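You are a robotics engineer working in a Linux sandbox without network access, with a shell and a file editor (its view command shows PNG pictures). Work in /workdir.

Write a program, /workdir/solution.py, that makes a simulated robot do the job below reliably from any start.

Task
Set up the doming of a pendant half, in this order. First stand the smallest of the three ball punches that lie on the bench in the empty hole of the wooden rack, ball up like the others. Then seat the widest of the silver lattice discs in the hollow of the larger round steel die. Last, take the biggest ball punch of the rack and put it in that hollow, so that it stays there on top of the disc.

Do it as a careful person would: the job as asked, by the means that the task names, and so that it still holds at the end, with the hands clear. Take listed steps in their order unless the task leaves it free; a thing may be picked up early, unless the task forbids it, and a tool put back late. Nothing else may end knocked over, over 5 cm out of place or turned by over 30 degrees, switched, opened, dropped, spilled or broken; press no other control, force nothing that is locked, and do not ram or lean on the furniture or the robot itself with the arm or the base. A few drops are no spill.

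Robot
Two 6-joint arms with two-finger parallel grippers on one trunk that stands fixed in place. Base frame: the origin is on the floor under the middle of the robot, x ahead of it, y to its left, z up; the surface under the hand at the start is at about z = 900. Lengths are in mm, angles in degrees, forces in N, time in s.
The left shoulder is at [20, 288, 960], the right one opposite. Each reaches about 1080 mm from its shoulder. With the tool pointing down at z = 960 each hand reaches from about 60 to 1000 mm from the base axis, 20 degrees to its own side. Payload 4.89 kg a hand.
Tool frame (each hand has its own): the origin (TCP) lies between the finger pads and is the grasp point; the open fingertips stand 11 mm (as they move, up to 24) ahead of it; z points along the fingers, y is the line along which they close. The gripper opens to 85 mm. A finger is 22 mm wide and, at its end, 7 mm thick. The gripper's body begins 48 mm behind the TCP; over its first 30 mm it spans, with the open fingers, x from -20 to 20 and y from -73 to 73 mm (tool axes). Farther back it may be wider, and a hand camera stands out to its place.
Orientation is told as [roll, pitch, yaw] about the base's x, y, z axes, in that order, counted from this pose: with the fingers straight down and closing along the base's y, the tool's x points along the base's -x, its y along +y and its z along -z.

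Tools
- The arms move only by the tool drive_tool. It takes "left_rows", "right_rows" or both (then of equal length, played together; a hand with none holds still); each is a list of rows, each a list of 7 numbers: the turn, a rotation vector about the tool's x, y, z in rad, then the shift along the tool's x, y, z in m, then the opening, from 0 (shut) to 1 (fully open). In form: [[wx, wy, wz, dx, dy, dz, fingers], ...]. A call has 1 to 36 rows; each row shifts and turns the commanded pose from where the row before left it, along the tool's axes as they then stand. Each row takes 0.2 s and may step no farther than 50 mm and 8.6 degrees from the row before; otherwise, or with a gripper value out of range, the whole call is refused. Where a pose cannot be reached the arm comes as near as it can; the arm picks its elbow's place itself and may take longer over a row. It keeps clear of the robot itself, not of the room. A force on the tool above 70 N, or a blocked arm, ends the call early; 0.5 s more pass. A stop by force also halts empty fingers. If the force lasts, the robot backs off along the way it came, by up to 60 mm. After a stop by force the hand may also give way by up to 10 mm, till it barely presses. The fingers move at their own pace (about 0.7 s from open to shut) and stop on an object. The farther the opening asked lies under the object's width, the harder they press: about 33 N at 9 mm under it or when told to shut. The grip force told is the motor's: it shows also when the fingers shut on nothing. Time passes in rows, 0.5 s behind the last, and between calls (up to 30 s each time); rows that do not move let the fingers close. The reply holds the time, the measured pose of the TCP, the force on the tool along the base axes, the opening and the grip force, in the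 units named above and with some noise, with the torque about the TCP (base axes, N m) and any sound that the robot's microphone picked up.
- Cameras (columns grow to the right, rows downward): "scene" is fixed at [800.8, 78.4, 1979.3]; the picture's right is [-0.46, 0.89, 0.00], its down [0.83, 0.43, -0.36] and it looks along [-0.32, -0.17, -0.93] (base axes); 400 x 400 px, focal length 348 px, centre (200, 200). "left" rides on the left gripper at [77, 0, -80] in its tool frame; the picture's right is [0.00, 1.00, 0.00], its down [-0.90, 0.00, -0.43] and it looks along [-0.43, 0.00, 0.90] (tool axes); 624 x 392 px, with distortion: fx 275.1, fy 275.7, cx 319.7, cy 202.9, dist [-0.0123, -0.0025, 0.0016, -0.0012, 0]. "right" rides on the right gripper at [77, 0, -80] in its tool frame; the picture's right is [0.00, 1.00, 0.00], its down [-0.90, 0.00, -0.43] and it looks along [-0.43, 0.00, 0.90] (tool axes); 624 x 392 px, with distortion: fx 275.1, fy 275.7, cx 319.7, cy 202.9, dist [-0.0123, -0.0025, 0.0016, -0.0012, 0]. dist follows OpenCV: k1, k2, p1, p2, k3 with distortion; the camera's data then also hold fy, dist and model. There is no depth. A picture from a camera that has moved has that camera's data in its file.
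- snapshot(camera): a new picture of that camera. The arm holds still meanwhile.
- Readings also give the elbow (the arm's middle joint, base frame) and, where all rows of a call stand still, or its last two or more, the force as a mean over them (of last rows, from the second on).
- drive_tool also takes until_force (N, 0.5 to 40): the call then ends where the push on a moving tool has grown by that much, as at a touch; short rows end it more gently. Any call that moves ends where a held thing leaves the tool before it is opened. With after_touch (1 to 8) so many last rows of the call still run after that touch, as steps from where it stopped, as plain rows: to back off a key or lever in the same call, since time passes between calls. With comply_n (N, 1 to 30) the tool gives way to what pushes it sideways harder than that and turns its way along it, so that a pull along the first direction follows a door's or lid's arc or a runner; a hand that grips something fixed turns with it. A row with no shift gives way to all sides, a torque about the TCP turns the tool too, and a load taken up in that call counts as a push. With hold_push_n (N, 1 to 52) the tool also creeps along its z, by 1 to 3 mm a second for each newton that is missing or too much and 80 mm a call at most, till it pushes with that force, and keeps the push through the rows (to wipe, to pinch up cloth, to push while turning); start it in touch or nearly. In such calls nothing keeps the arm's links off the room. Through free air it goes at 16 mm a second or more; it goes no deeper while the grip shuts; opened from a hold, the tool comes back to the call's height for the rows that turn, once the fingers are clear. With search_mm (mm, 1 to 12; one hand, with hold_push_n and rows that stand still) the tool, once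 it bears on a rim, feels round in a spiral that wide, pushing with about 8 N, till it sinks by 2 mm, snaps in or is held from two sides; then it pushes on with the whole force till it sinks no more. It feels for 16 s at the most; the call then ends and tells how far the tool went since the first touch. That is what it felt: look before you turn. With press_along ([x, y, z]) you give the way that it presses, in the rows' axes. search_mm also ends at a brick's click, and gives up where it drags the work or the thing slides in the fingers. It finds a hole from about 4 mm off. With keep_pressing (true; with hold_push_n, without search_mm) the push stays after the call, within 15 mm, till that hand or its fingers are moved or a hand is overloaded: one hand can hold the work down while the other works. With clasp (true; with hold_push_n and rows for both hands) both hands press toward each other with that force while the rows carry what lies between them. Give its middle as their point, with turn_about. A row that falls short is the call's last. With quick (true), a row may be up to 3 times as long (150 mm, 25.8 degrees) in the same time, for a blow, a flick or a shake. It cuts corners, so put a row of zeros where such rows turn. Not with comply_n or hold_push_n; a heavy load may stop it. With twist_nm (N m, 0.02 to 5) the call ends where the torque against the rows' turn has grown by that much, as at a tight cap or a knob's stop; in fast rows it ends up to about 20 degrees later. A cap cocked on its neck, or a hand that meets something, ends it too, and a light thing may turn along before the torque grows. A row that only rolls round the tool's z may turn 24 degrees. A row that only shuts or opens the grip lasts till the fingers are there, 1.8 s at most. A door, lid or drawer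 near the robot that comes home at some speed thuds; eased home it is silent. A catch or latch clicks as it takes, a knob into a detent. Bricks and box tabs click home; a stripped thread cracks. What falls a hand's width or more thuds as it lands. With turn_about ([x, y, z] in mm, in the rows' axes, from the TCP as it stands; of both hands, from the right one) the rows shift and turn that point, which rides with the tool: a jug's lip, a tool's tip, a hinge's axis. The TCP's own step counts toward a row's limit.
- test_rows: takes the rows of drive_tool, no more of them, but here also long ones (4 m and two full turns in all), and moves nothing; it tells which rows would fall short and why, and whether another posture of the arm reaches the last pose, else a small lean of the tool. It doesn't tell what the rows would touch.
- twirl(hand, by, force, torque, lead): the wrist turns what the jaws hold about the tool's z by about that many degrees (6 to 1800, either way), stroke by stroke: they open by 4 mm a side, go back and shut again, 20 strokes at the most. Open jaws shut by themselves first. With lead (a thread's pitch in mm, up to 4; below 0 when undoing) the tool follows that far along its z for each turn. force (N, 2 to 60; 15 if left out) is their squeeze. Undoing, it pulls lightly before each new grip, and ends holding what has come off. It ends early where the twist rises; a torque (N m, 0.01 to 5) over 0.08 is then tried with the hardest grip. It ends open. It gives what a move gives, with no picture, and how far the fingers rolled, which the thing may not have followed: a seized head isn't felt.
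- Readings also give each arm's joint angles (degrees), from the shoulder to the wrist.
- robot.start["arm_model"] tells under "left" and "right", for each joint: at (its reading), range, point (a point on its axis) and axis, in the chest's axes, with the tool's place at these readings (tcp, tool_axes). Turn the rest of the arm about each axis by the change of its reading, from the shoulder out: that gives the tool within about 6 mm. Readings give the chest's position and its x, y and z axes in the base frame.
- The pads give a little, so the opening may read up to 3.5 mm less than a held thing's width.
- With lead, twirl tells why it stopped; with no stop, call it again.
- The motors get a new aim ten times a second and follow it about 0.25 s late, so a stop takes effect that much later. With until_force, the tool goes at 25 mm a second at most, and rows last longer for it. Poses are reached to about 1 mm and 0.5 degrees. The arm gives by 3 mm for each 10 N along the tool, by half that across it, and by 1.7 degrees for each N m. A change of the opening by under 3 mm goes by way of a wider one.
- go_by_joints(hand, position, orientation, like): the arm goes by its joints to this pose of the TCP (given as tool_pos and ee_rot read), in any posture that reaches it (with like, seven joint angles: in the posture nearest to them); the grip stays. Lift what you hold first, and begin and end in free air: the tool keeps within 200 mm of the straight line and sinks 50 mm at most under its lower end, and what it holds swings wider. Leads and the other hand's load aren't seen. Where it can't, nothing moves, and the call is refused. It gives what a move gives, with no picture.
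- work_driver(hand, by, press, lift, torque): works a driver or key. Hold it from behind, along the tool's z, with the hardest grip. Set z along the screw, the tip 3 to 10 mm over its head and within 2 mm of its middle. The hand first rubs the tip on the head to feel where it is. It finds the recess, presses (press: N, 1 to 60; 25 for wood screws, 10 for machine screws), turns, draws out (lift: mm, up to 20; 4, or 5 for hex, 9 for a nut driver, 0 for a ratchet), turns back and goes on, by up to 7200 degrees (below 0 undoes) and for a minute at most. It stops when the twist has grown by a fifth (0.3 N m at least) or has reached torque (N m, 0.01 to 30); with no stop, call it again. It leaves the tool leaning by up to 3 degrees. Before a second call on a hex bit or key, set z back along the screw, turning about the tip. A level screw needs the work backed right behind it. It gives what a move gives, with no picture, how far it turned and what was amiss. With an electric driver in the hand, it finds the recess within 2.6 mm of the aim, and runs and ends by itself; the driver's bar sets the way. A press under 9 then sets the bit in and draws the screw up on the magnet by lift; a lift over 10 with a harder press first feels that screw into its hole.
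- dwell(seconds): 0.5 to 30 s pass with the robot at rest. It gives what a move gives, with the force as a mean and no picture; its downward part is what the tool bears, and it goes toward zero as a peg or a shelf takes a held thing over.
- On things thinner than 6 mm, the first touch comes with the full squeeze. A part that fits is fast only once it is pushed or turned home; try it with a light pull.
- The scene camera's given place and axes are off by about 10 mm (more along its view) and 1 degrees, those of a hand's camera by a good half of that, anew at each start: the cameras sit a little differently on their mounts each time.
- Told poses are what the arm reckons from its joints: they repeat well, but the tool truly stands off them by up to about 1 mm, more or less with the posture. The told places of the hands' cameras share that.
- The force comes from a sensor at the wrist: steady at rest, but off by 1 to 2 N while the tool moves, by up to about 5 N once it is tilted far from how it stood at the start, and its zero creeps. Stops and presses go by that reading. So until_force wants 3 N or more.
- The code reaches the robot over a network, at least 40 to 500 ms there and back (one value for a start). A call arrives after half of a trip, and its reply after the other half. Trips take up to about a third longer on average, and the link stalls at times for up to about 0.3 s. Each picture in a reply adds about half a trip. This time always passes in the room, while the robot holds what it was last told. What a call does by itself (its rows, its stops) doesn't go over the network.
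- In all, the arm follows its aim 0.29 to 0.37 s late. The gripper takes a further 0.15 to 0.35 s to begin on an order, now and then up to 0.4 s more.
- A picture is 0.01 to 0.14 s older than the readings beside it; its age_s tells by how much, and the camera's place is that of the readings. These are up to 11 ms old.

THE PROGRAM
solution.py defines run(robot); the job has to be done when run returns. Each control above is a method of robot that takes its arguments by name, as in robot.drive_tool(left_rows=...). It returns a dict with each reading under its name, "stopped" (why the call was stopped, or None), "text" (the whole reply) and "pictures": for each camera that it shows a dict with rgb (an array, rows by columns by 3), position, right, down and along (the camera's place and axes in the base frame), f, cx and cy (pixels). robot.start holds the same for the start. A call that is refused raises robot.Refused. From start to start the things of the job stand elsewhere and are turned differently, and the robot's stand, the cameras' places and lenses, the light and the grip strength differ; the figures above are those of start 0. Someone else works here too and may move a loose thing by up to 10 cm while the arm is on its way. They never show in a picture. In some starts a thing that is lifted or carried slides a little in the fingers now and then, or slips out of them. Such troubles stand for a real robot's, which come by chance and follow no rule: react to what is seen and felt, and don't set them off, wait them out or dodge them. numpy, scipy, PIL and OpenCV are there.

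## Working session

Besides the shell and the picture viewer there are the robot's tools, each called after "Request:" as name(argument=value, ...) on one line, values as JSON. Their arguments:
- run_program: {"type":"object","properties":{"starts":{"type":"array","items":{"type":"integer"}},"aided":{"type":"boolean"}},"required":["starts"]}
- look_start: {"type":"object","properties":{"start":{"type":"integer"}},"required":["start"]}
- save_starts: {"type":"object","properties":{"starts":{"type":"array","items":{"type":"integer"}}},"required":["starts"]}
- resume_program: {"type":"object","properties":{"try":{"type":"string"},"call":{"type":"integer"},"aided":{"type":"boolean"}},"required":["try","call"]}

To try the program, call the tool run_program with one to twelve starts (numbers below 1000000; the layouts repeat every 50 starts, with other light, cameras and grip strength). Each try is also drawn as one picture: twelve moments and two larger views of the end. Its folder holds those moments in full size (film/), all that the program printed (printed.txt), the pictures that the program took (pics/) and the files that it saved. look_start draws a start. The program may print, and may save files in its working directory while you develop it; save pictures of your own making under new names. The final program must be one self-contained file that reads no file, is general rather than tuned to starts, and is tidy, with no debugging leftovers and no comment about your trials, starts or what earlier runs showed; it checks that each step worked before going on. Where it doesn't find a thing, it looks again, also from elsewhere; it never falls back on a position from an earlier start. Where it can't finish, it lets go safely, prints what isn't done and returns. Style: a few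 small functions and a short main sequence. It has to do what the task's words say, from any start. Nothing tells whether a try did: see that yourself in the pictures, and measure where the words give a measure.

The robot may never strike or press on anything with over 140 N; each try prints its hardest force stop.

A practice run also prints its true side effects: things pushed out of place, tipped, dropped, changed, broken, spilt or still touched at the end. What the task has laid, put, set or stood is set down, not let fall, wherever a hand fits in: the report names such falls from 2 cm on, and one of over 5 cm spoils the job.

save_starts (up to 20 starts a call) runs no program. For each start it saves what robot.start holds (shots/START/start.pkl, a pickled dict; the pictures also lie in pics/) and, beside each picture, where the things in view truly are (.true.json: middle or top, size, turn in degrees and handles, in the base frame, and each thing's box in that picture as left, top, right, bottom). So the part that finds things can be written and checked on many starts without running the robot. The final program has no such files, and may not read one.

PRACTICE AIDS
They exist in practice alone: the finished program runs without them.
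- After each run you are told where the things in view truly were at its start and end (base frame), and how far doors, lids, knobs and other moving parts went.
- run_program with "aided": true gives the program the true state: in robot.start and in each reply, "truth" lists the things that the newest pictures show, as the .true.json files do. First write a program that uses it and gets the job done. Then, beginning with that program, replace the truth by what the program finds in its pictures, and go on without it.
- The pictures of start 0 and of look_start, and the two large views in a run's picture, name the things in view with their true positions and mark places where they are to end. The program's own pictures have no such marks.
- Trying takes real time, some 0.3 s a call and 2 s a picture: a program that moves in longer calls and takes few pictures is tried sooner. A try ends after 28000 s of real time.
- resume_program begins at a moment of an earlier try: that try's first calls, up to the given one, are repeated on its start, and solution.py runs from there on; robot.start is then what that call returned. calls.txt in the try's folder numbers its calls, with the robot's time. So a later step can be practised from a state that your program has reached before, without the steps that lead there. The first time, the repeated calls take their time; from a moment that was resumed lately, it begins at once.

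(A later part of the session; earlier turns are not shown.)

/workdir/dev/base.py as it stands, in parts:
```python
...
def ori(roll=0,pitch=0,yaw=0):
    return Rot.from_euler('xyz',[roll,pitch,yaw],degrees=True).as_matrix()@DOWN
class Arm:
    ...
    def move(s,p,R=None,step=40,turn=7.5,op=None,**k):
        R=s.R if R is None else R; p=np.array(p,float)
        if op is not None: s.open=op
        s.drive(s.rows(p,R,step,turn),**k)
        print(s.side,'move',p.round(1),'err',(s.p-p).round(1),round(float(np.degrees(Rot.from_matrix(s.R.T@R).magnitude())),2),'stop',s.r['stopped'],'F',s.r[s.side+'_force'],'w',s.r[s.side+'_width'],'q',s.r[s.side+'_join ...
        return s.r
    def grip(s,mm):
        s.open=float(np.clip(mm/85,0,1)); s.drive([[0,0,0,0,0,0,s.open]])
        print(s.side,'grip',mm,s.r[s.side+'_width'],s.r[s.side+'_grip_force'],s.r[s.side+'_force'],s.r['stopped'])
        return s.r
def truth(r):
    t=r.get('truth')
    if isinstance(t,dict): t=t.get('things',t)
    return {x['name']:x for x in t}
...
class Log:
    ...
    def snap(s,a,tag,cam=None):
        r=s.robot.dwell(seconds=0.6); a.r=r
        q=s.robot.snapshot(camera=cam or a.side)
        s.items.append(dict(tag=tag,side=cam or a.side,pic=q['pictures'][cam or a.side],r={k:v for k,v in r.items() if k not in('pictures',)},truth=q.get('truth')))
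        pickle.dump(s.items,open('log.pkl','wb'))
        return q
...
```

View /workdir/pics/a.png

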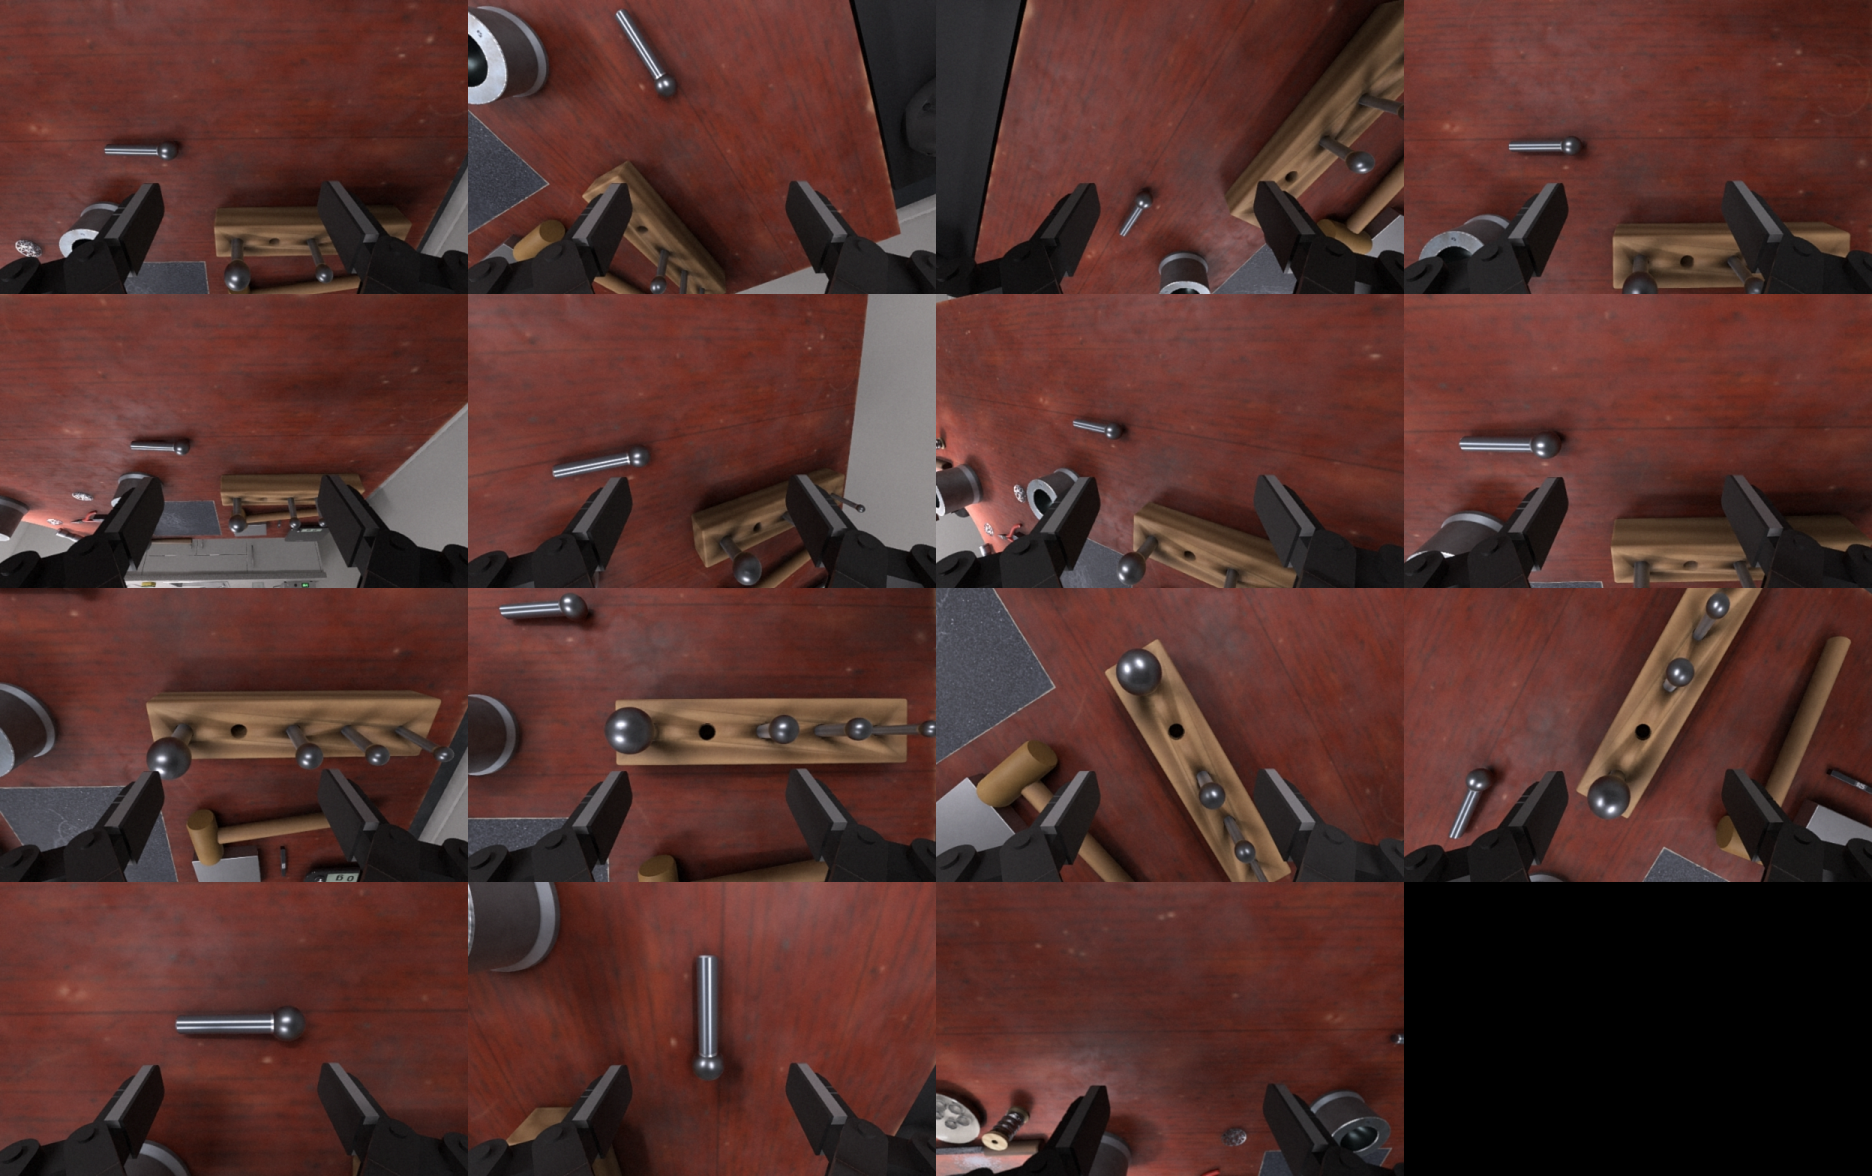

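View /workdir/pics/b.png

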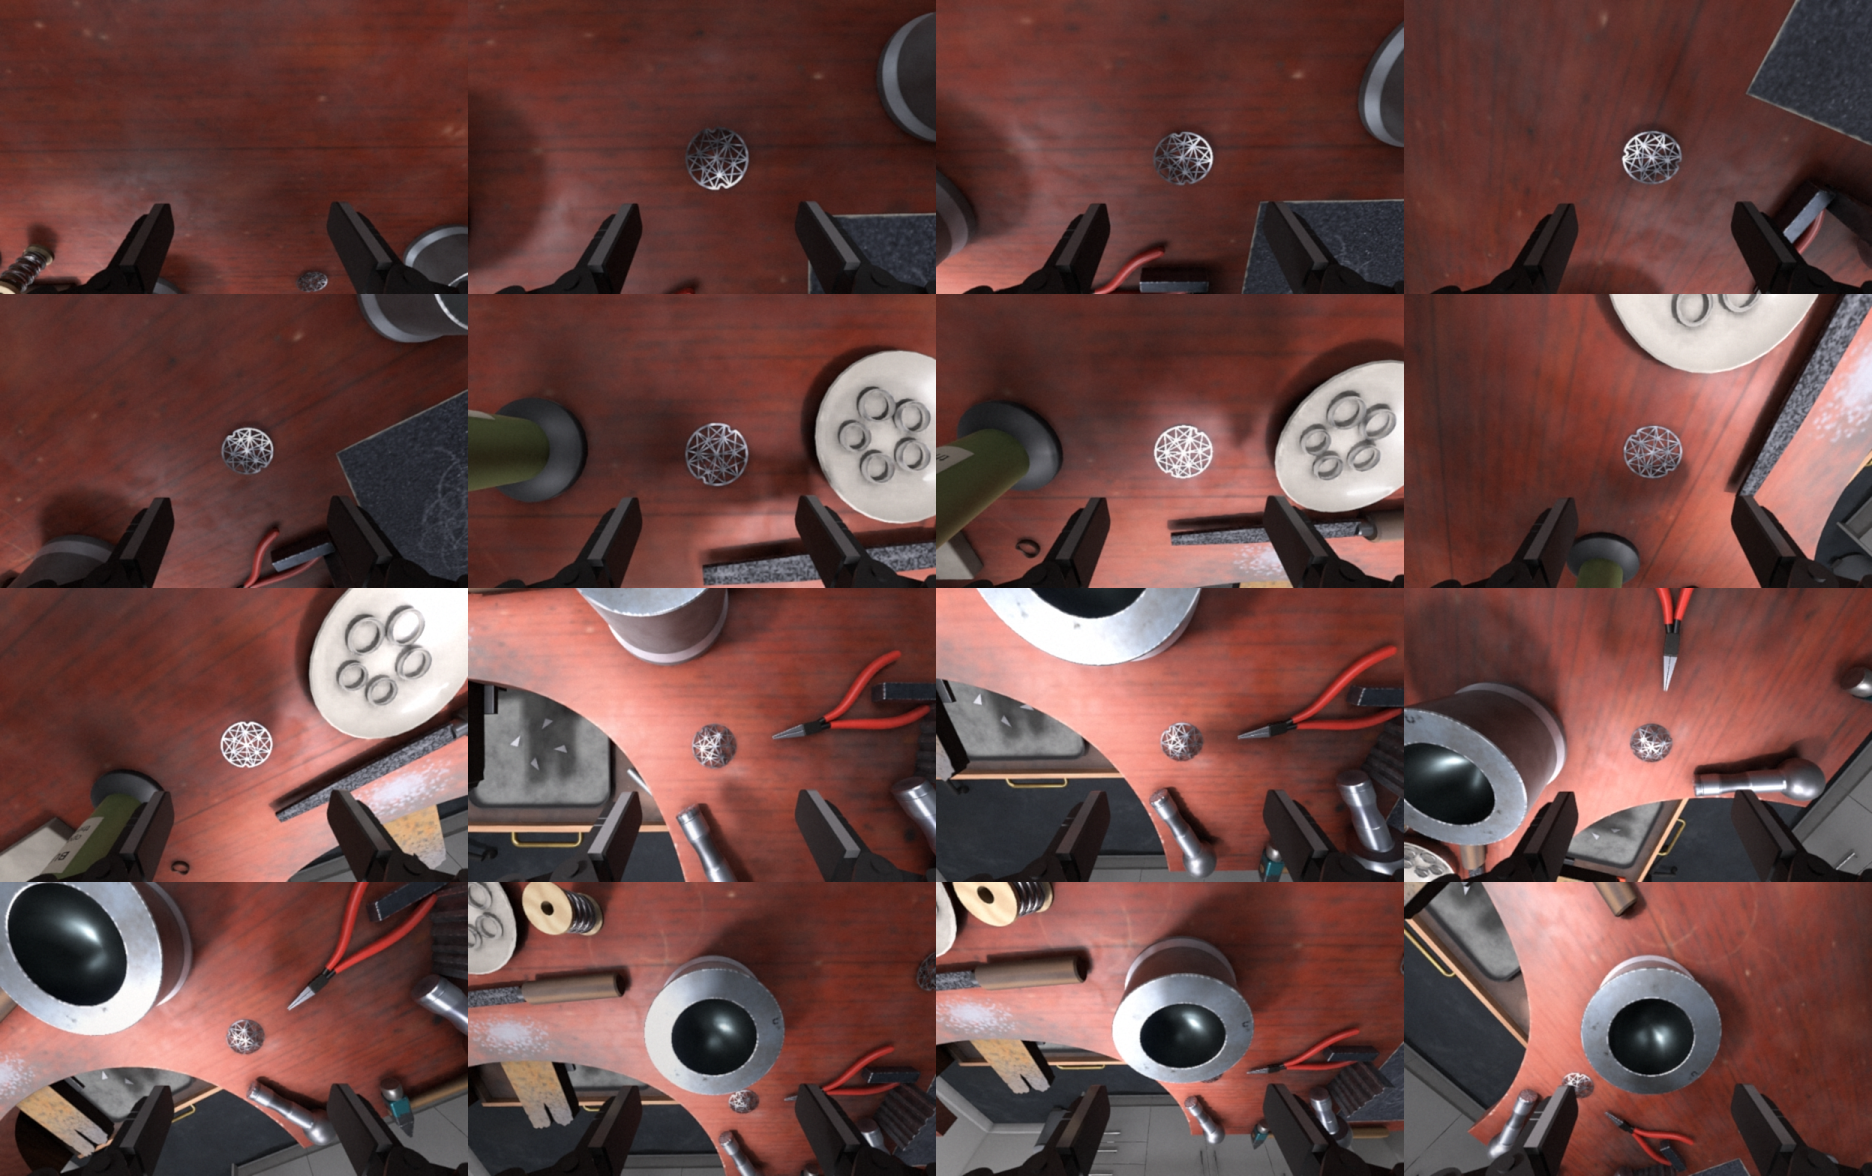

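```bash
cd /workdir; cat > dev/cam.py <<'E'
import numpy as np, cv2
from scipy.spatial.transform import Rotation as Rot
from scipy.optimize import least_squares
class View:
    def __init__(s,pic,mount=np.zeros(6)):
        s.pic=pic; s.rgb=pic['rgb']
        M=np.column_stack([pic['right'],pic['down'],pic['along']])
        M=Rot.from_matrix(M).as_matrix()
        s.C=np.asarray(pic['position'],float)+M@mount[3:6]
        s.M=M@Rot.from_rotvec(np.radians(mount[:3])).as_matrix()
        s.f=np.array([pic['f'],pic.get('fy',pic['f'])]); s.c=np.array([pic['cx'],pic['cy']])-0.5
        s.dist=np.asarray(pic.get('dist',np.zeros(5)),float)
    def distort(s,n):
        k1,k2,p1,p2,k3=s.dist; x,y=n[...,0],n[...,1]; r=np.minimum(x*x+y*y,4)
        g=1+r*(k1+r*(k2+r*k3))
        return np.stack([x*g+2*p1*x*y+p2*(r+2*x*x),y*g+p1*(r+2*y*y)+2*p2*x*y],-1)
    def project(s,P):
        q=(np.asarray(P,float)-s.C)@s.M
        return s.distort(q[...,:2]/np.maximum(q[...,2:],1))*s.f+s.c
    def ray(s,px):
        d=(np.asarray(px,float)-s.c)/s.f; n=d.copy()
        for _ in range(4): n=n+d-s.distort(n)
        return np.concatenate([n,np.ones_like(n[...,:1])],-1)@s.M.T
    def hit(s,px,z):
        d=s.ray(px); return s.C+d*((z-s.C[2])/d[...,2:])
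    def sample(s,img,P,border=0):
        px=s.project(P).astype(np.float32)
        return cv2.remap(img,px[...,0],px[...,1],cv2.INTER_LINEAR,borderValue=border)
def grid(c,half,res,z):
    a=np.arange(-half,half+res/2,res)
    X,Y=np.meshgrid(c[0]+a,c[1]+a,indexing='ij')
    return np.dstack([X,Y,np.full_like(X,z)])
def redness(rgb,sig=1.0):
    f=cv2.GaussianBlur(rgb.astype(np.float32),(0,0),sig)+8
    return np.log(f[...,0]/f[...,1]),np.log(f[...,1]/f[...,2])
def grain(v,G):
    a,b=redness(v.rgb,1.5)
    wood=((a>0.3)&(b<0.6*a)).astype(np.float32)
    m=cv2.erode((v.sample(wood,G)>0.99).astype(np.uint8),np.ones((7,7))).astype(np.float32)
    g=v.sample(np.log(v.rgb.astype(np.float32).sum(2)+20),G)
    bl=lambda x,s:cv2.GaussianBlur(x*m,(0,0),s)/(cv2.GaussianBlur(m,(0,0),s)+1e-3)
    return np.clip(bl(g,1.0)-bl(g,4),-.08,.08)*m,m
def matches(va,vb,ga,gb,G,reach,h=20):
    out=[]
    for i in range(h+reach,G.shape[0]-h-reach,h):
        for j in range(h+reach,G.shape[1]-h-reach,h):
            win=np.s_[i-h:i+h+1,j-h:j+h+1]
            if min(ga[1][win].mean(),gb[1][win].mean())<0.9: continue
            sc=cv2.matchTemplate(gb[0][i-h-reach:i+h+reach+1,j-h-reach:j+h+reach+1],ga[0][win],cv2.TM_CCOEFF_NORMED)
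            a,b=np.unravel_index(sc.argmax(),sc.shape)
            if sc[a,b]<0.5 or min(a,b)<1 or max(a,b)>=2*reach: continue
            q=sc[a-1:a+2,b-1:b+2].astype(float)
            g=np.array([q[2,1]-q[0,1],q[1,2]-q[1,0]])/2
            xy=(q[2,2]+q[0,0]-q[0,2]-q[2,0])/4
            H=-np.array([[q[2,1]+q[0,1]-2*q[1,1],xy],[xy,q[1,2]+q[1,0]-2*q[1,1]]])
            if np.linalg.eigvalsh(H)[0]<0.004: continue
            d=np.array([a,b])-reach+np.linalg.solve(H,g)
            out.append((va.project(G[i,j]),vb.project(G[i,j]+[*d,0])))
    return np.array(out).reshape(-1,2,2)
def calibrate(pics,centre,z0=900.,verbose=False,fixz=False):
    x=np.zeros(7); x[6]=z0
    for reach in (16,4,3):
        V=[View(p,x) for p in pics]; G=grid(centre,200,1.0,x[6]); g=[grain(v,G) for v in V]
        pairs=[(i,j,matches(V[i],V[j],g[i],g[j],G,reach)) for i in range(len(V)) for j in range(i)]
        def res(y,prior=True):
            W=[View(p,y) for p in pics]
            r=[(W[i].hit(m[:,0],y[6])-W[j].hit(m[:,1],y[6]))[:,:2].ravel() for i,j,m in pairs]
            return np.concatenate(r+[y[:3]*0.3,y[3:6]*0.03,[(y[6]-z0)*(100 if fixz else 0.01)]])
        x=least_squares(res,x,loss='soft_l1',f_scale=0.5).x
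        x=least_squares(res,x,loss='cauchy',f_scale=0.5).x
        r=res(x)
        if verbose: print(reach,x.round(2),sum(len(m) for _,_,m in pairs),np.median(abs(r)).round(3),(abs(r)<1).mean().round(2))
    return x
E
cat > t3.py <<'E'
import pickle,sys,time
sys.path.insert(0,'dev')
from cam import *
np.set_printoptions(suppress=True,linewidth=150)
for s in (1,11):
    L=pickle.load(open(f'runs/006_start{s}/log.pkl','rb'))
    for side,y in(('left',220),('right',-220)):
        P=[x['pic'] for x in L if x['tag']=='cal' and x['side']==side]
        t=time.time();x=calibrate(P,[430,y],verbose=True);print(time.time()-t)
        for sub in ([0,1,2,3],[1,2,5,6],[1,2,3,4],[0,1,2,5,6]):
            print('  ',sub,calibrate([P[i] for i in sub],[430,y]).round(2))
        print('  fixz',calibrate(P,[430,y],fixz=True).round(2))
        if s==11 and side=='right':
            G=grid([430,y],200,1.0,x[6]); ims=[np.clip(128+grain(View(p,x),G)[0]*2000,0,255).astype(np.uint8) for p in P]
            cv2.imwrite('pics/a.png',np.vstack([np.hstack(ims[:4]),np.hstack(ims[4:])]))
E
python3 t3.py
```

```text
16 [ -0.15   0.2   -0.39   4.49   1.14  -3.71 900.02] 3143 0.206 0.98
4 [ -0.15   0.2   -0.39   4.49   1.11  -3.71 900.01] 3491 0.202 0.98
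3 [ -0.15   0.21  -0.39   4.48   1.11  -3.7  900.01] 3482 0.199 0.98
7.307133436203003
   [0, 1, 2, 3] [ -0.25   0.2   -0.3    3.72   0.38  49.   899.74]
   [1, 2, 5, 6] [ -0.28   0.22  -0.41   4.58   0.52 -15.71 899.94]
   [1, 2, 3, 4] [ -0.18   0.34  -0.46   3.87   0.96  -3.84 900.03]
   [0, 1, 2, 5, 6] [ -0.25   0.17  -0.32   4.54   0.6    1.73 899.9 ]
  fixz [ -0.15   0.21  -0.39   4.48   1.11  -3.67 900.  ]
16 [  0.29  -0.35  -0.05  -2.63  -5.62   3.53 900.06] 4154 0.218 0.99
4 [  0.3   -0.33  -0.04  -2.68  -5.57   3.56 900.07] 4467 0.216 0.99
3 [  0.29  -0.33  -0.04  -2.69  -5.58   3.51 900.07] 4472 0.213 0.99
8.493021488189697
   [0, 1, 2, 3] [  0.34  -0.25  -0.17  -2.85  -5.06  18.67 899.79]
   [1, 2, 5, 6] [  0.3   -0.41   0.14  -2.45  -5.82 -11.98 900.03]
   [1, 2, 3, 4] [  0.34  -0.17  -0.21  -3.46  -5.3    3.2  900.04]
   [0, 1, 2, 5, 6] [  0.3   -0.42   0.11  -2.36  -5.72  -8.07 900.01]
  fixz [  0.29  -0.33  -0.04  -2.68  -5.59   3.52 900.06]
16 [ -0.59   0.31   0.6   -0.7    5.86   3.78 900.16] 3570 0.271 0.96
4 [ -0.59   0.3    0.61  -0.68   5.84   3.99 900.15] 3748 0.246 0.97
3 [ -0.6    0.3    0.61  -0.68   5.82   4.01 900.14] 3697 0.243 0.97
8.139729261398315
   [0, 1, 2, 3] [ -0.7    0.1    0.67   0.35   4.75  27.64 899.79]
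   [1, 2, 5, 6] [ -0.64   0.3    0.61  -0.8    6.47 -28.88 900.38]
   [1, 2, 3, 4] [ -0.49   0.57   0.39  -1.91   6.2    6.93 899.88]
   [0, 1, 2, 5, 6] [ -0.65   0.27   0.62  -0.6    6.41 -28.95 900.44]
  fixz [ -0.6    0.3    0.61  -0.68   5.82   4.02 900.14]
16 [  0.52  -0.26   0.61  -4.95  -2.61   2.63 899.88] 5033 0.244 0.97
4 [  0.52  -0.27   0.62  -4.92  -2.59   2.7  899.89] 5272 0.234 0.97
3 [  0.52  -0.27   0.63  -4.91  -2.59   2.75 899.88] 5302 0.233 0.97
10.700119733810425
   [0, 1, 2, 3] [  0.43  -0.39   0.95  -3.48  -2.81  55.88 899.5 ]
   [1, 2, 5, 6] [  0.42  -0.34   0.78  -4.19  -3.05  24.94 899.5 ]
   [1, 2, 3, 4] [  0.5   -0.17   0.51  -5.43  -2.5    0.83 900.19]
   [0, 1, 2, 5, 6] [  0.43  -0.34   0.79  -3.96  -2.92  38.19 899.49]
  fixz [  0.52  -0.27   0.63  -4.91  -2.59   2.74 899.88]
```

View /workdir/pics/a.png

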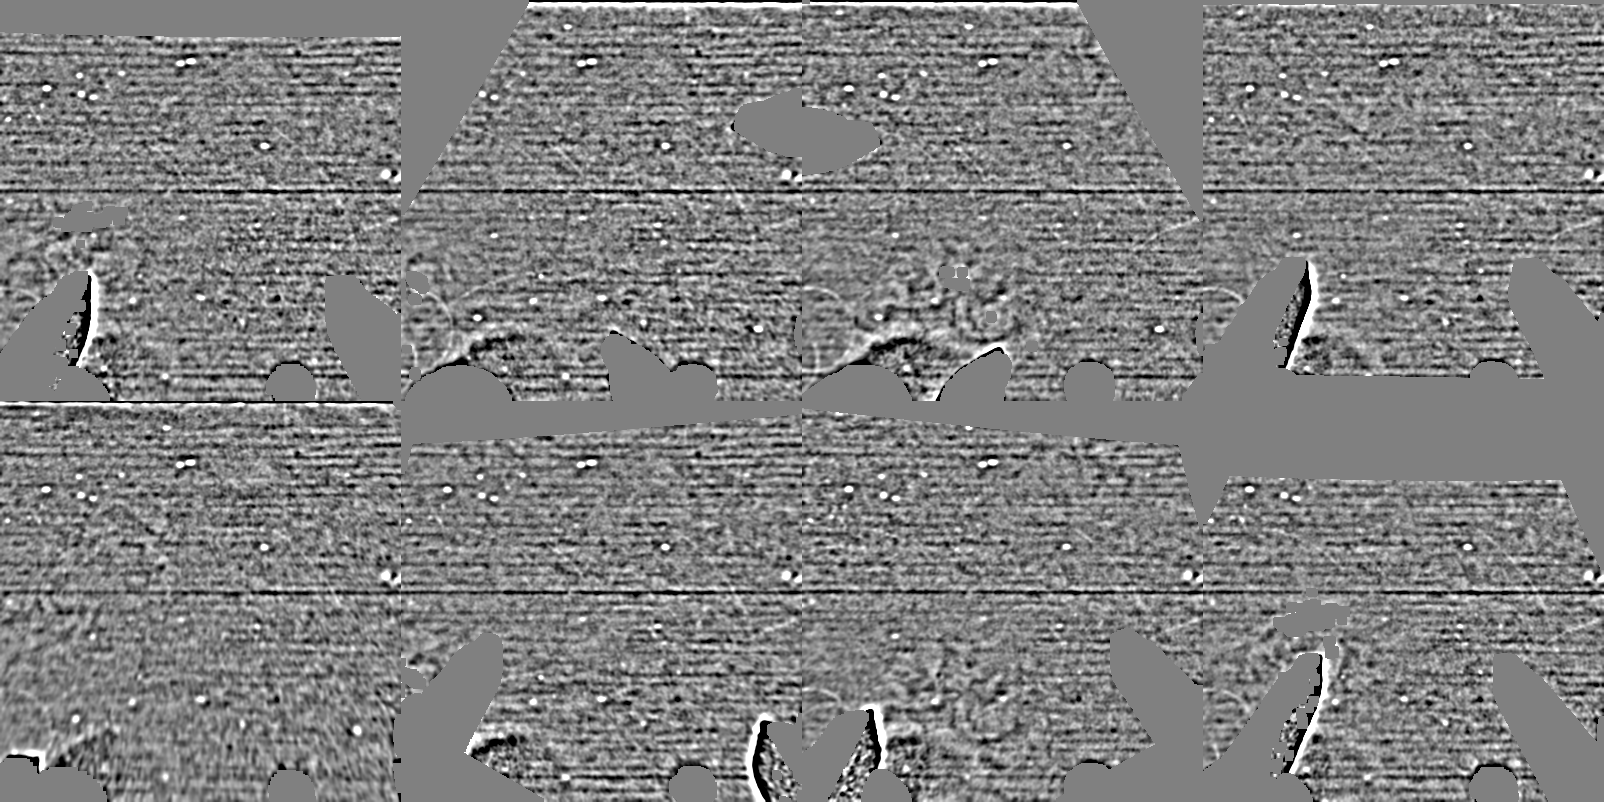

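```bash
cd /workdir; cat > t4.py <<'E'
import pickle,sys,time
sys.path.insert(0,'dev')
from cam import *
np.set_printoptions(suppress=True,linewidth=150)
L=pickle.load(open(f'runs/006_start11/log.pkl','rb'))
M={'left':np.array([-0.6,0.3,0.61,-0.68,5.82,4.01]),'right':np.array([0.52,-0.27,0.63,-4.91,-2.59,2.75])}
rows=[]
for tag,c in [('part',[612,-133,904.3]),('blank',[565,-690,901.5]),('fin',[782,-319,901])]:
    ims=[]
    for x in L:
        if x['tag']!=tag: continue
        v=View(x['pic'],M[x['side']])
        im=v.sample(v.rgb,grid(c,26,0.125,c[2]))[...,::-1].copy()
        cv2.circle(im,(208,208),int(20.5*8),(0,255,0),1)
        ims.append(im)
        lin=(v.rgb/255.).astype(np.float32)**2.2
        D=lin[...,0]-lin[...,1]
        cc=np.array(c,float); r=20.5
        for it in range(3):
            a=np.linspace(0,2*np.pi,180,endpoint=False); rr=np.arange(-3,3,0.05)
            n=np.stack([np.cos(a),np.sin(a),0*a],1)
            P=cc+n[:,None]*(r+rr)[None,:,None]
            S=v.sample(D,P); S=cv2.GaussianBlur(S,(0,0),sigmaX=4,sigmaY=1)
            g=np.gradient(S,axis=1); k=g[:,20:-20].argmax(1)+20
            e=rr[k]
            f=least_squares(lambda y:n[:,:2]@y[:2]+y[2]-e,np.zeros(3),loss='cauchy',f_scale=0.15).x
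            cc[:2]+=f[:2]; r+=f[2]
        print(tag,cc.round(2),round(2*r,2),'camheight',round(v.C[2]-c[2]))
    rows.append(np.hstack(ims))
cv2.imwrite('pics/a.png',np.vstack(rows))
ims=[]
for x in L:
    if x['tag']=='die':
        v=View(x['pic'],M[x['side']]); im=v.sample(v.rgb,grid([652,-361],60,0.25,974))[...,::-1].copy()
        for r in (33,55): cv2.circle(im,(240,240),r*4,(0,255,0),1)
        ims.append(im)
for x in L:
    if x['tag']=='rack':
        v=View(x['pic'],M[x['side']]); im=v.sample(v.rgb,grid([560,268],12,0.05,940))[...,::-1].copy()
        cv2.circle(im,(240,240),8*20,(0,255,0),1)
        ims.append(im)
for x in L:
    if x['tag']=='punch':
        v=View(x['pic'],M[x['side']]); im=v.sample(v.rgb,grid([430,100],48,0.2,910))[...,::-1].copy()
        cv2.rectangle(im,(15,240-37),(465,240+37),(0,255,0),1)
        ims.append(im)
cv2.imwrite('pics/b.png',np.vstack([np.hstack(ims[i:i+3]) for i in (0,3,6)]))
E
python3 t4.py
```

```text
part [ 612.37 -133.45  904.3 ] 40.69 camheight 135
part [ 612.52 -133.58  904.3 ] 40.74 camheight 128
part [ 612.49 -133.63  904.3 ] 40.6 camheight 129
part [ 612.76 -133.69  904.3 ] 40.46 camheight 148
blank [ 565.52 -690.49  901.5 ] 40.55 camheight 136
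blank [ 565.4  -690.48  901.5 ] 40.59 camheight 131
blank [ 564.78 -690.39  901.5 ] 41.5 camheight 131
blank [ 565.51 -690.81  901.5 ] 40.48 camheight 148
fin [ 782.83 -319.24  901.  ] 41.35 camheight 190
fin [ 782.68 -319.46  901.  ] 41.59 camheight 180
fin [ 782.65 -319.34  901.  ] 41.58 camheight 180
fin [ 782.52 -319.58  901.  ] 41.58 camheight 198
```

View /workdir/pics/a.png

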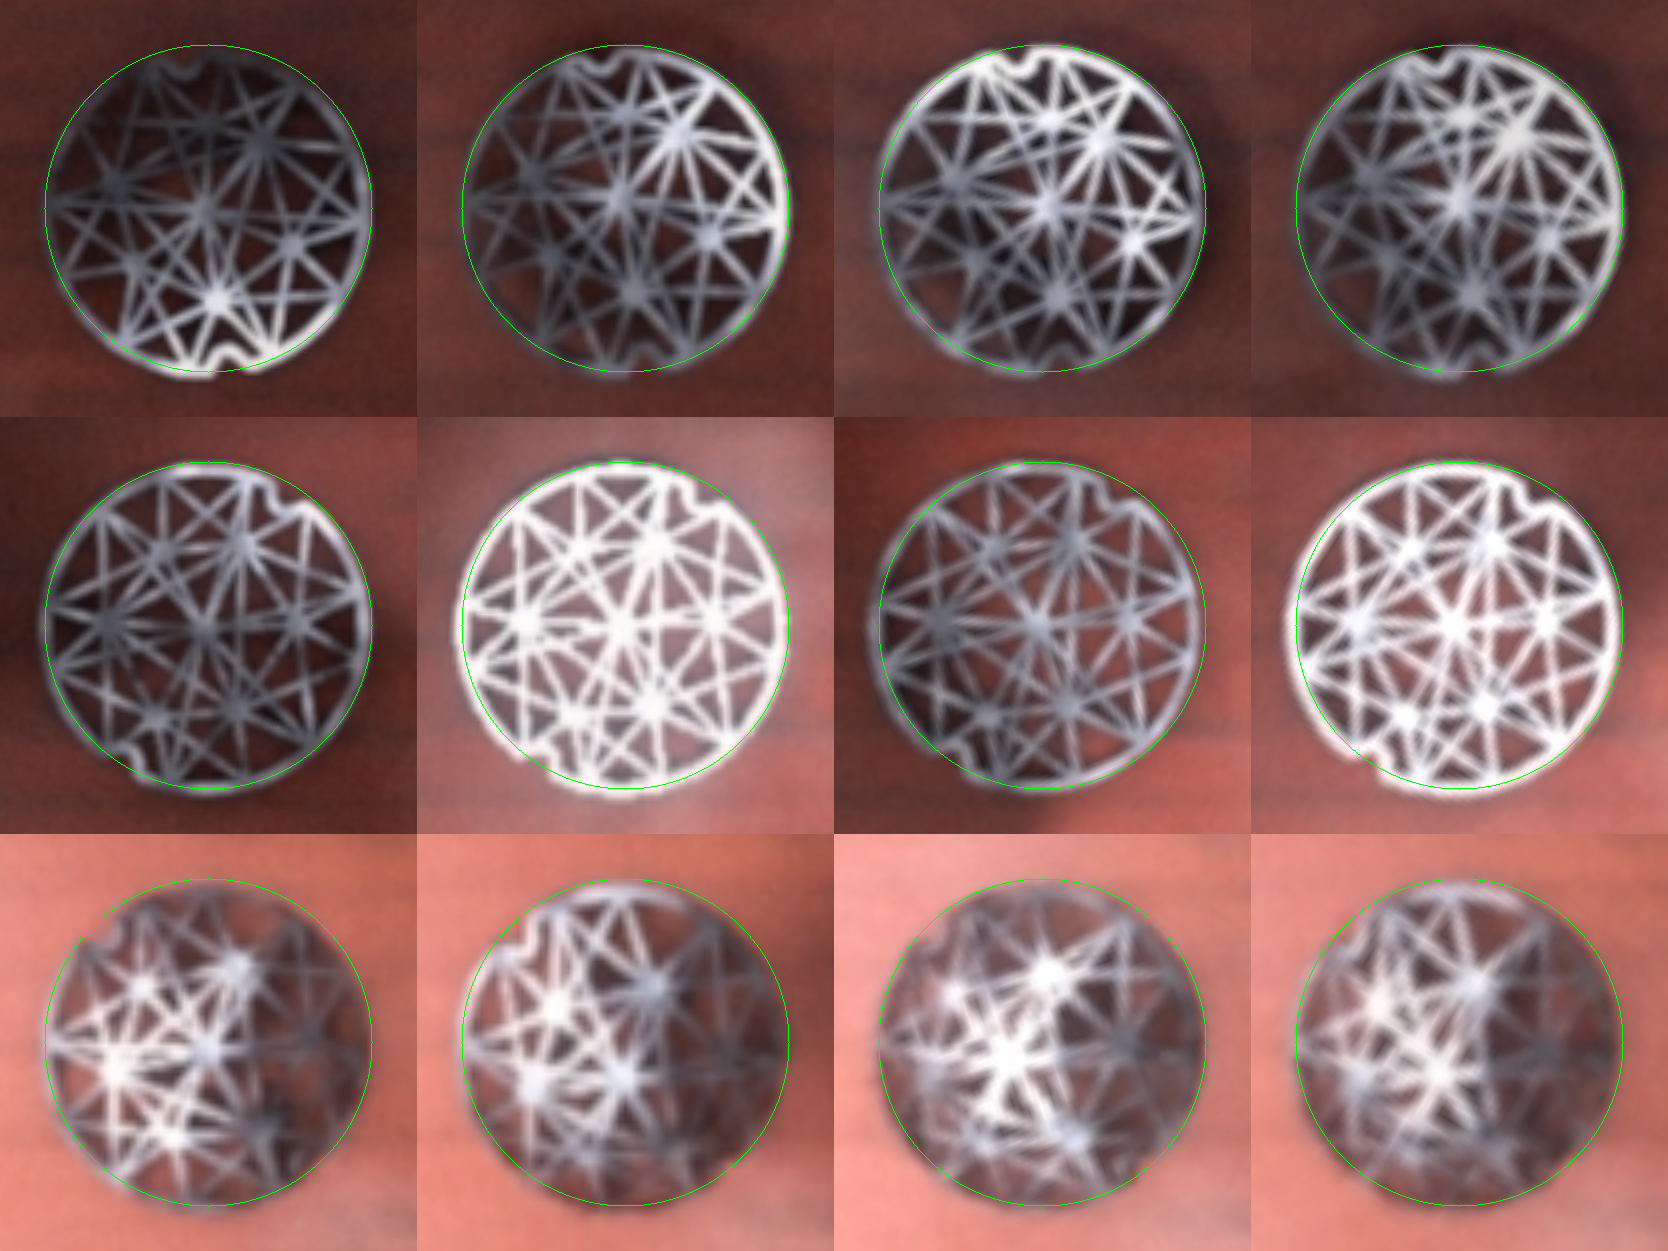

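View /workdir/pics/b.png

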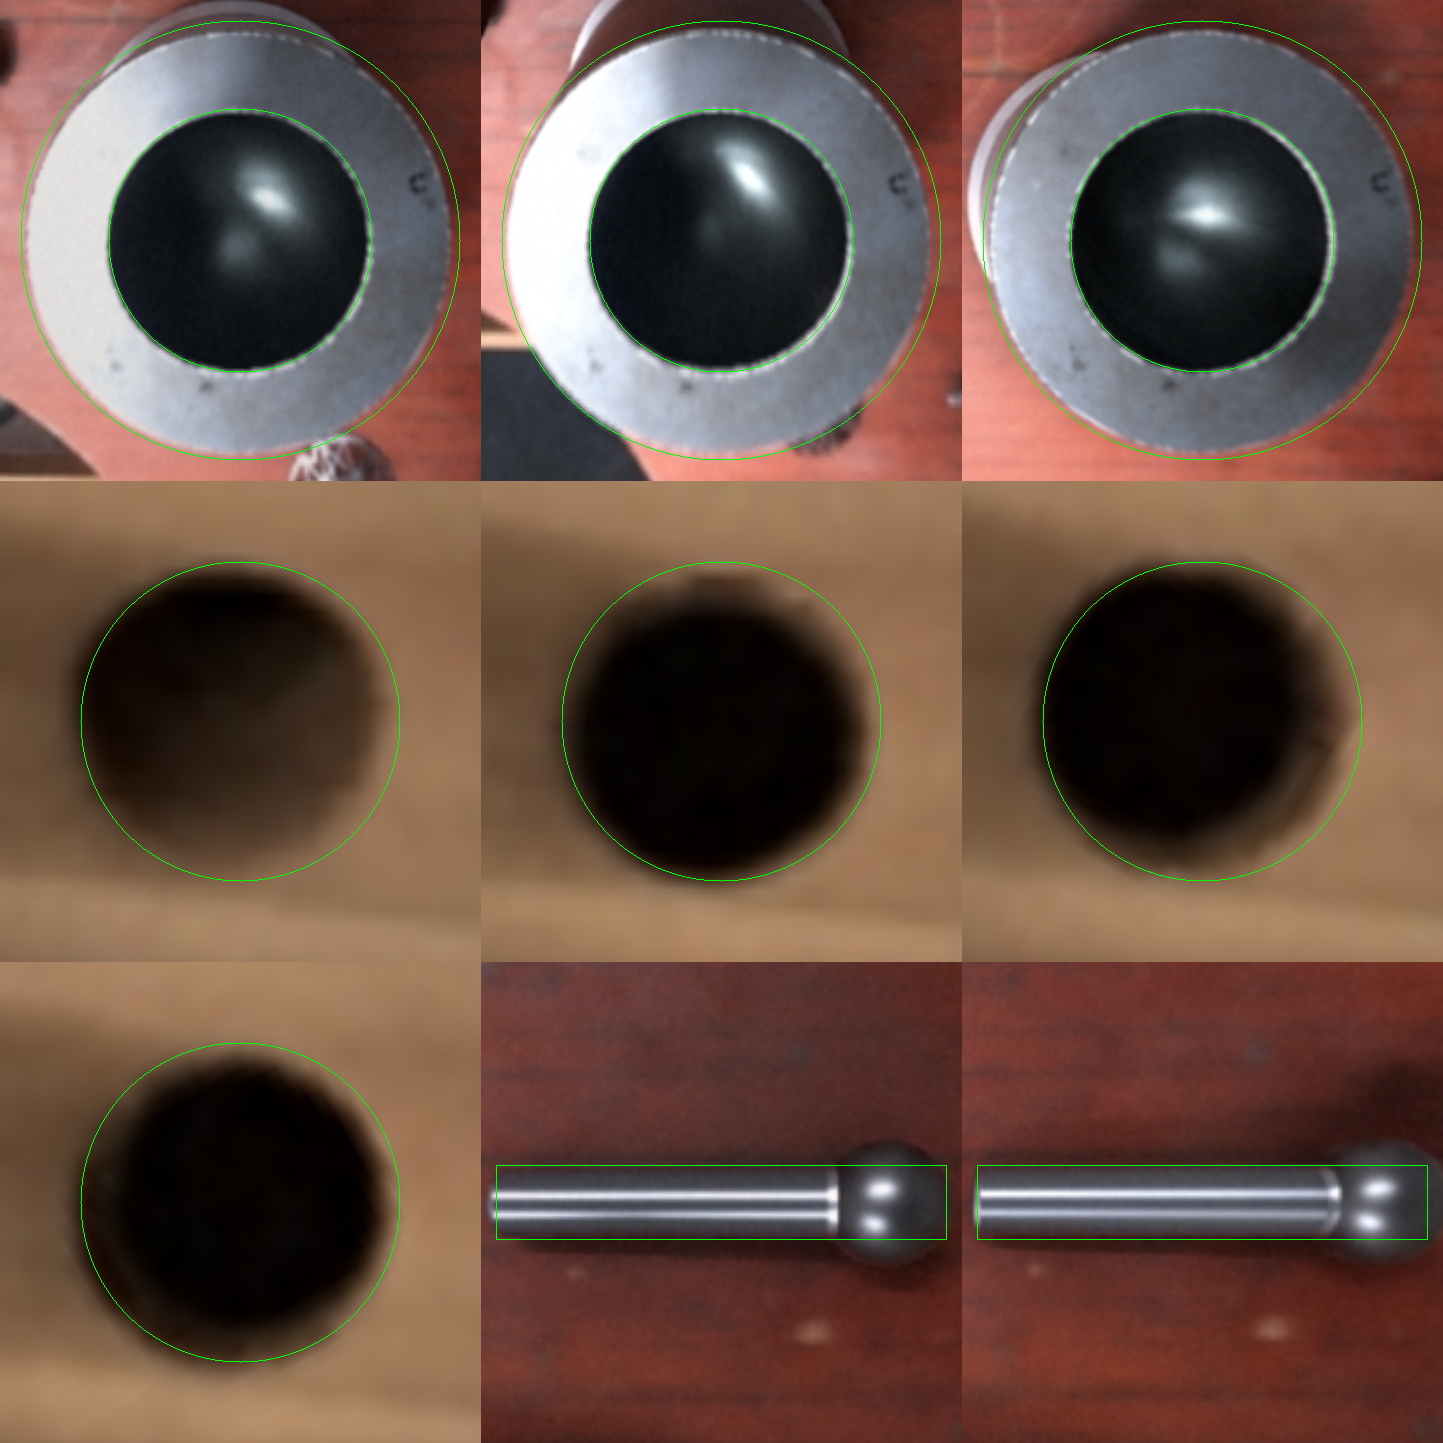

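```bash
cd /workdir; cat > dev/kin.py <<'E'
import numpy as np
from scipy.spatial.transform import Rotation as Rot
class Kin:
    def __init__(s,start,side):
        m=start['arm_model'][side]; k=[i for i,a in enumerate(m['axis']) if np.any(a)]
        s.k=k; c=np.array(start['chest position'])
        s.at=np.array(m['at'])[k]; s.rng=np.array(m['range'])[k]
        s.pt=np.array(m['point'])[k]+c; s.ax=np.array(m['axis'])[k]; s.ax/=np.linalg.norm(s.ax,axis=1)[:,None]
        s.tcp=np.array(m['tcp'])+c; s.R=np.array(m['tool_axes']).T
    def fk(s,q):
        R=np.eye(3); t=np.zeros(3); pts=[];axs=[]
        for a,p,d in zip(s.ax,s.pt,np.radians(q-s.at)):
            pts.append(R@p+t); axs.append(R@a)
            Q=Rot.from_rotvec(a*d).as_matrix()
            t=R@(p-Q@p)+t; R=R@Q
        return R@s.tcp+t,R@s.R,np.array(pts),np.array(axs)
    def ik(s,p,R,q):
        q=np.array(q,float)
        for _ in range(60):
            pp,RR,pts,axs=s.fk(q)
            e=np.r_[(p-pp)/300,Rot.from_matrix(R@RR.T).as_rotvec()]
            if np.linalg.norm(e)<1e-3: return q
            J=np.vstack([np.cross(axs,pp-pts).T/300,axs.T])
            d=J.T@np.linalg.solve(J@J.T+1e-3*np.eye(6),e)
            q+=np.degrees(d)*min(1,0.3/np.abs(d).max())
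        return None
E
cat > t5.py <<'E'
import pickle,sys
sys.path.insert(0,'dev')
from base import *; from kin import Kin
np.set_printoptions(suppress=True,linewidth=150,precision=0)
st=pickle.load(open('shots/0/start.pkl','rb'))
K=Kin(st,'right'); KL=Kin(st,'left')
def aim(az,tilt,spin=0): return ori(0,-tilt,az)@Rot.from_euler('z',spin,degrees=True).as_matrix()
print('rack, right arm, camera on top')
for P in ([510,166,957],[510,266,957],[610,166,957],[610,266,957]):
  for al in (70,80):
    for az in (-15,0,15,30):
        R=aim(az,al); q=K.ik(np.array(P)-14*R[:,2],R,[40,20,0+100,170,90,0])
        print(P,al,az,q, K.fk(q)[2][3:].ravel() if q is not None else None)
print('die')
for P in ([900,-200,990],[900,-300,990],[593,-345,990],[609,-258,990],[685,-194,990],[550,-400,990]):
    for t in (0,15,45,55):
        az=np.degrees(np.arctan2(P[1]+288,P[0]))
        print(P,t,K.ik(np.array(P),aim(az,t),K.at))
E
python3 t5.py
```

```text
rack, right arm, camera on top
[510, 166, 957] 70 -15 [ 60.  46.  88. 169. 155.  52.] [ 347.   94.  987.  237.  157.  987.  368.  204. 1010.]
[510, 166, 957] 70 0 [ 58.  45.  95. 196. 143.  29.] [ 347.   51.  962.  239.  118.  962.  363.  166. 1010.]
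[510, 166, 957] 70 15 [ 54.  42. 103. 210. 126.  15.] [ 355.   -5.  954.  253.   70.  954.  368.  128. 1010.]
[510, 166, 957] 70 30 [ 48.  40. 110. 218. 107.   6.] [ 372.  -66.  951.  278.   19.  951.  383.   93. 1010.]
[510, 166, 957] 80 -15 [ 61.  54.  83. 191. 163.  35.] [349. 118. 921. 238. 180. 921. 362. 206. 984.]
[510, 166, 957] 80 0 [ 59.  52.  91. 214. 147.  16.] [350.  73. 907. 241. 138. 907. 356. 166. 984.]
[510, 166, 957] 80 15 [ 55.  49. 100. 226. 129.   8.] [357.   9. 904. 254.  83. 904. 362. 126. 984.]
[510, 166, 957] 80 30 [ 48.  46. 108. 233. 108.   3.] [374. -58. 903. 279.  26. 903. 377.  89. 984.]
[510, 266, 957] 70 -15 [ 64.  55.  67. 150. 157.  60.] [ 353.  193.  998.  239.  249.  998.  368.  304. 1010.]
[510, 266, 957] 70 0 [ 62.  53.  76. 181. 146.  33.] [ 353.  152.  966.  241.  212.  966.  363.  266. 1010.]
[510, 266, 957] 70 15 [ 59.  50.  85. 198. 131.  18.] [ 363.  100.  955.  254.  165.  955.  368.  228. 1010.]
[510, 266, 957] 70 30 [ 54.  47.  93. 208. 113.   9.] [ 383.   41.  952.  280.  116.  952.  383.  193. 1010.]
[510, 266, 957] 80 -15 [ 65.  62.  63. 171. 166.  44.] [351. 214. 930. 236. 268. 930. 362. 306. 984.]
[510, 266, 957] 80 0 [ 63.  61.  71. 200. 151.  19.] [355. 176. 908. 241. 234. 908. 356. 266. 984.]
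[510, 266, 957] 80 15 [ 60.  56.  82. 214. 134.  10.] [364. 116. 904. 254. 180. 904. 362. 226. 984.]
[510, 266, 957] 80 30 [ 55.  53.  91. 222. 114.   5.] [384.  51. 903. 281. 124. 903. 377. 189. 984.]
[610, 166, 957] 70 -15 [ 53.  52.  77. 175. 151.  41.] [ 437.   96.  973.  336.  172.  973.  468.  204. 1010.]
[610, 166, 957] 70 0 [ 50.  49.  86. 195. 136.  23.] [ 436.   47.  958.  338.  128.  958.  463.  166. 1010.]
[610, 166, 957] 70 15 [ 46.  46.  94. 207. 119.  12.] [ 442.  -12.  953.  350.   76.  953.  468.  128. 1010.]
[610, 166, 957] 70 30 [ 40.  44. 100. 213. 100.   4.] [ 457.  -74.  951.  375.   23.  951.  483.   93. 1010.]
[610, 166, 957] 80 -15 [ 54.  60.  71. 195. 157.  24.] [443. 121. 912. 340. 195. 912. 462. 206. 984.]
[610, 166, 957] 80 0 [ 51.  56.  82. 212. 140.  12.] [440.  65. 905. 341. 145. 905. 456. 166. 984.]
[610, 166, 957] 80 15 [ 47.  52.  91. 222. 121.   6.] [445.  -1. 904. 353.  86. 904. 462. 126. 984.]
[610, 166, 957] 80 30 [ 41.  50.  98. 228. 100.   2.] [461. -68. 903. 378.  28. 903. 477.  89. 984.]
[610, 266, 957] 70 -15 [ 58.  62.  55. 157. 154.  47.] [ 443.  195.  981.  336.  263.  981.  468.  304. 1010.]
[610, 266, 957] 70 0 [ 55.  59.  66. 182. 141.  26.] [ 443.  150.  960.  339.  222.  961.  463.  266. 1010.]
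[610, 266, 957] 70 15 [ 52.  55.  76. 196. 124.  14.] [ 452.   93.  954.  352.  171.  954.  468.  228. 1010.]
[610, 266, 957] 70 30 [ 47.  51.  83. 204. 106.   6.] [ 471.   33.  951.  377.  120.  951.  483.  193. 1010.]
[610, 266, 957] 80 -15 [ 58.  71.  47. 176. 161.  30.] [447. 220. 916. 339. 287. 916. 462. 306. 984.]
[610, 266, 957] 80 0 [ 56.  66.  60. 198. 145.  15.] [447. 170. 906. 341. 241. 906. 456. 266. 984.]
[610, 266, 957] 80 15 [ 53.  60.  72. 210. 127.   8.] [454. 106. 904. 353. 184. 904. 462. 226. 984.]
[610, 266, 957] 80 30 [ 47.  57.  81. 217. 107.   3.] [473.  41. 903. 379. 127. 903. 477. 189. 984.]
die
[900, -200, 990] 0 [ 6. 61. 19. 80. 90.  0.]
[900, -200, 990] 15 [  6.  47.  51. 113.  90.   0.]
[900, -200, 990] 45 [  6.  40.  79. 165.  90.   0.]
[900, -200, 990] 55 [  6.  42.  84. 181.  90.   0.]
[900, -300, 990] 0 [-1. 55. 31. 86. 90. -0.]
[900, -300, 990] 15 [ -1.  44.  57. 115.  90.  -0.]
[900, -300, 990] 45 [ -1.  38.  83. 166.  90.  -0.]
[900, -300, 990] 55 [ -1.  40.  88. 183.  90.  -0.]
[593, -345, 990] 0 [ -6.   8. 104. 112.  90.  -1.]
[593, -345, 990] 15 [ -7.   2. 116. 133.  90.  -1.]
[593, -345, 990] 45 [ -7.   3. 136. 184.  89.  -1.]
[593, -345, 990] 55 [ -7.   8. 140. 203.  89.  -1.]
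[609, -258, 990] 0 [  3.  12.  99. 111.  90.   0.]
[609, -258, 990] 15 [  3.   7. 111. 133.  90.   0.]
[609, -258, 990] 45 [  3.   7. 131. 183.  90.   0.]
[609, -258, 990] 55 [  3.  12. 135. 202.  90.   0.]
[685, -194, 990] 0 [  8.  24.  83. 107.  90.   0.]
[685, -194, 990] 15 [  8.  19.  96. 130.  90.   0.]
[685, -194, 990] 45 [  8.  18. 117. 179.  90.   0.]
[685, -194, 990] 55 [  8.  21. 121. 197.  90.   0.]
[550, -400, 990] 0 [-14.   1. 111. 113.  90.  -2.]
[550, -400, 990] 15 [-14.  -4. 123. 133.  89.  -2.]
[550, -400, 990] 45 [-15.  -4. 143. 183.  88.  -2.]
[550, -400, 990] 55 [-15.   2. 148. 204.  87.  -2.]
```

```bash
cd /workdir; cat >> dev/base.py <<'E'
def aim(az,tilt,spin=0): return ori(0,-tilt,az)@Rot.from_euler('z',spin,degrees=True).as_matrix()
def touch(a,dz,step=0.6,f=3):
    a.move(a.p+[0,0,-dz],step=step,until_force=f)
    r=a.robot.dwell(seconds=0.6); a.r=r
    print('   touched',a.p,r[a.side+'_force'],r[a.side+'_width'])
E
cat dev/base.py > solution.py; cat >> solution.py <<'E'
def run(robot):
    L,a=Arm(robot,'left'),Arm(robot,'right')
    g=Log(robot); T=truth(robot.start)
    org=np.array(T['small ball punch']['centre'])+[130,220,-10]
    P=np.array([420,-250,900.])
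    for w,tilt in [(85,0),(60,0),(41,0),(15,0),(0,0),(41,-20),(15,-40),(41,20)]:
        R=aim(0,tilt); tip=11+np.sqrt(57.15**2-(w/2-5.5)**2)-43.5
        low=tip*np.cos(np.radians(tilt))+11*abs(np.sin(np.radians(tilt)))
        a.move(P+[0,0,50],R,op=w/85); a.move(P+[0,0,low+5]); print('EXPECT',w,tilt,900+low); touch(a,12)
        a.move(P+[0,0,50])
    for tag,P in [('part',T['part-formed pendant half']['centre']),('blank',org+[5,-1010,1]),('fin',org+[222,-639,4])]:
        a.move([a.p[0],a.p[1],1100],ori()); 
        P=np.array(P,float); a.move([P[0],P[1],1100],ori())
        for yaw in (0,-30,-60):
            a.move([P[0],P[1],960],ori(0,0,yaw),op=50/85); 
            T2=truth(g.snap(a,tag))
            if tag=='part': P=np.array(T2['part-formed pendant half']['centre'])
            a.move([P[0],P[1],928]); touch(a,10); a.move(a.p+[0,0,1.5])
            for w in (44,39,36,30):
                a.grip(w); print('WIDTH',tag,yaw,w,robot.dwell(seconds=0.6)['right_width'])
            g.snap(a,tag+'held')
            a.grip(50); a.move(a.p+[0,0,30])
E
```

```text
(no output)
```

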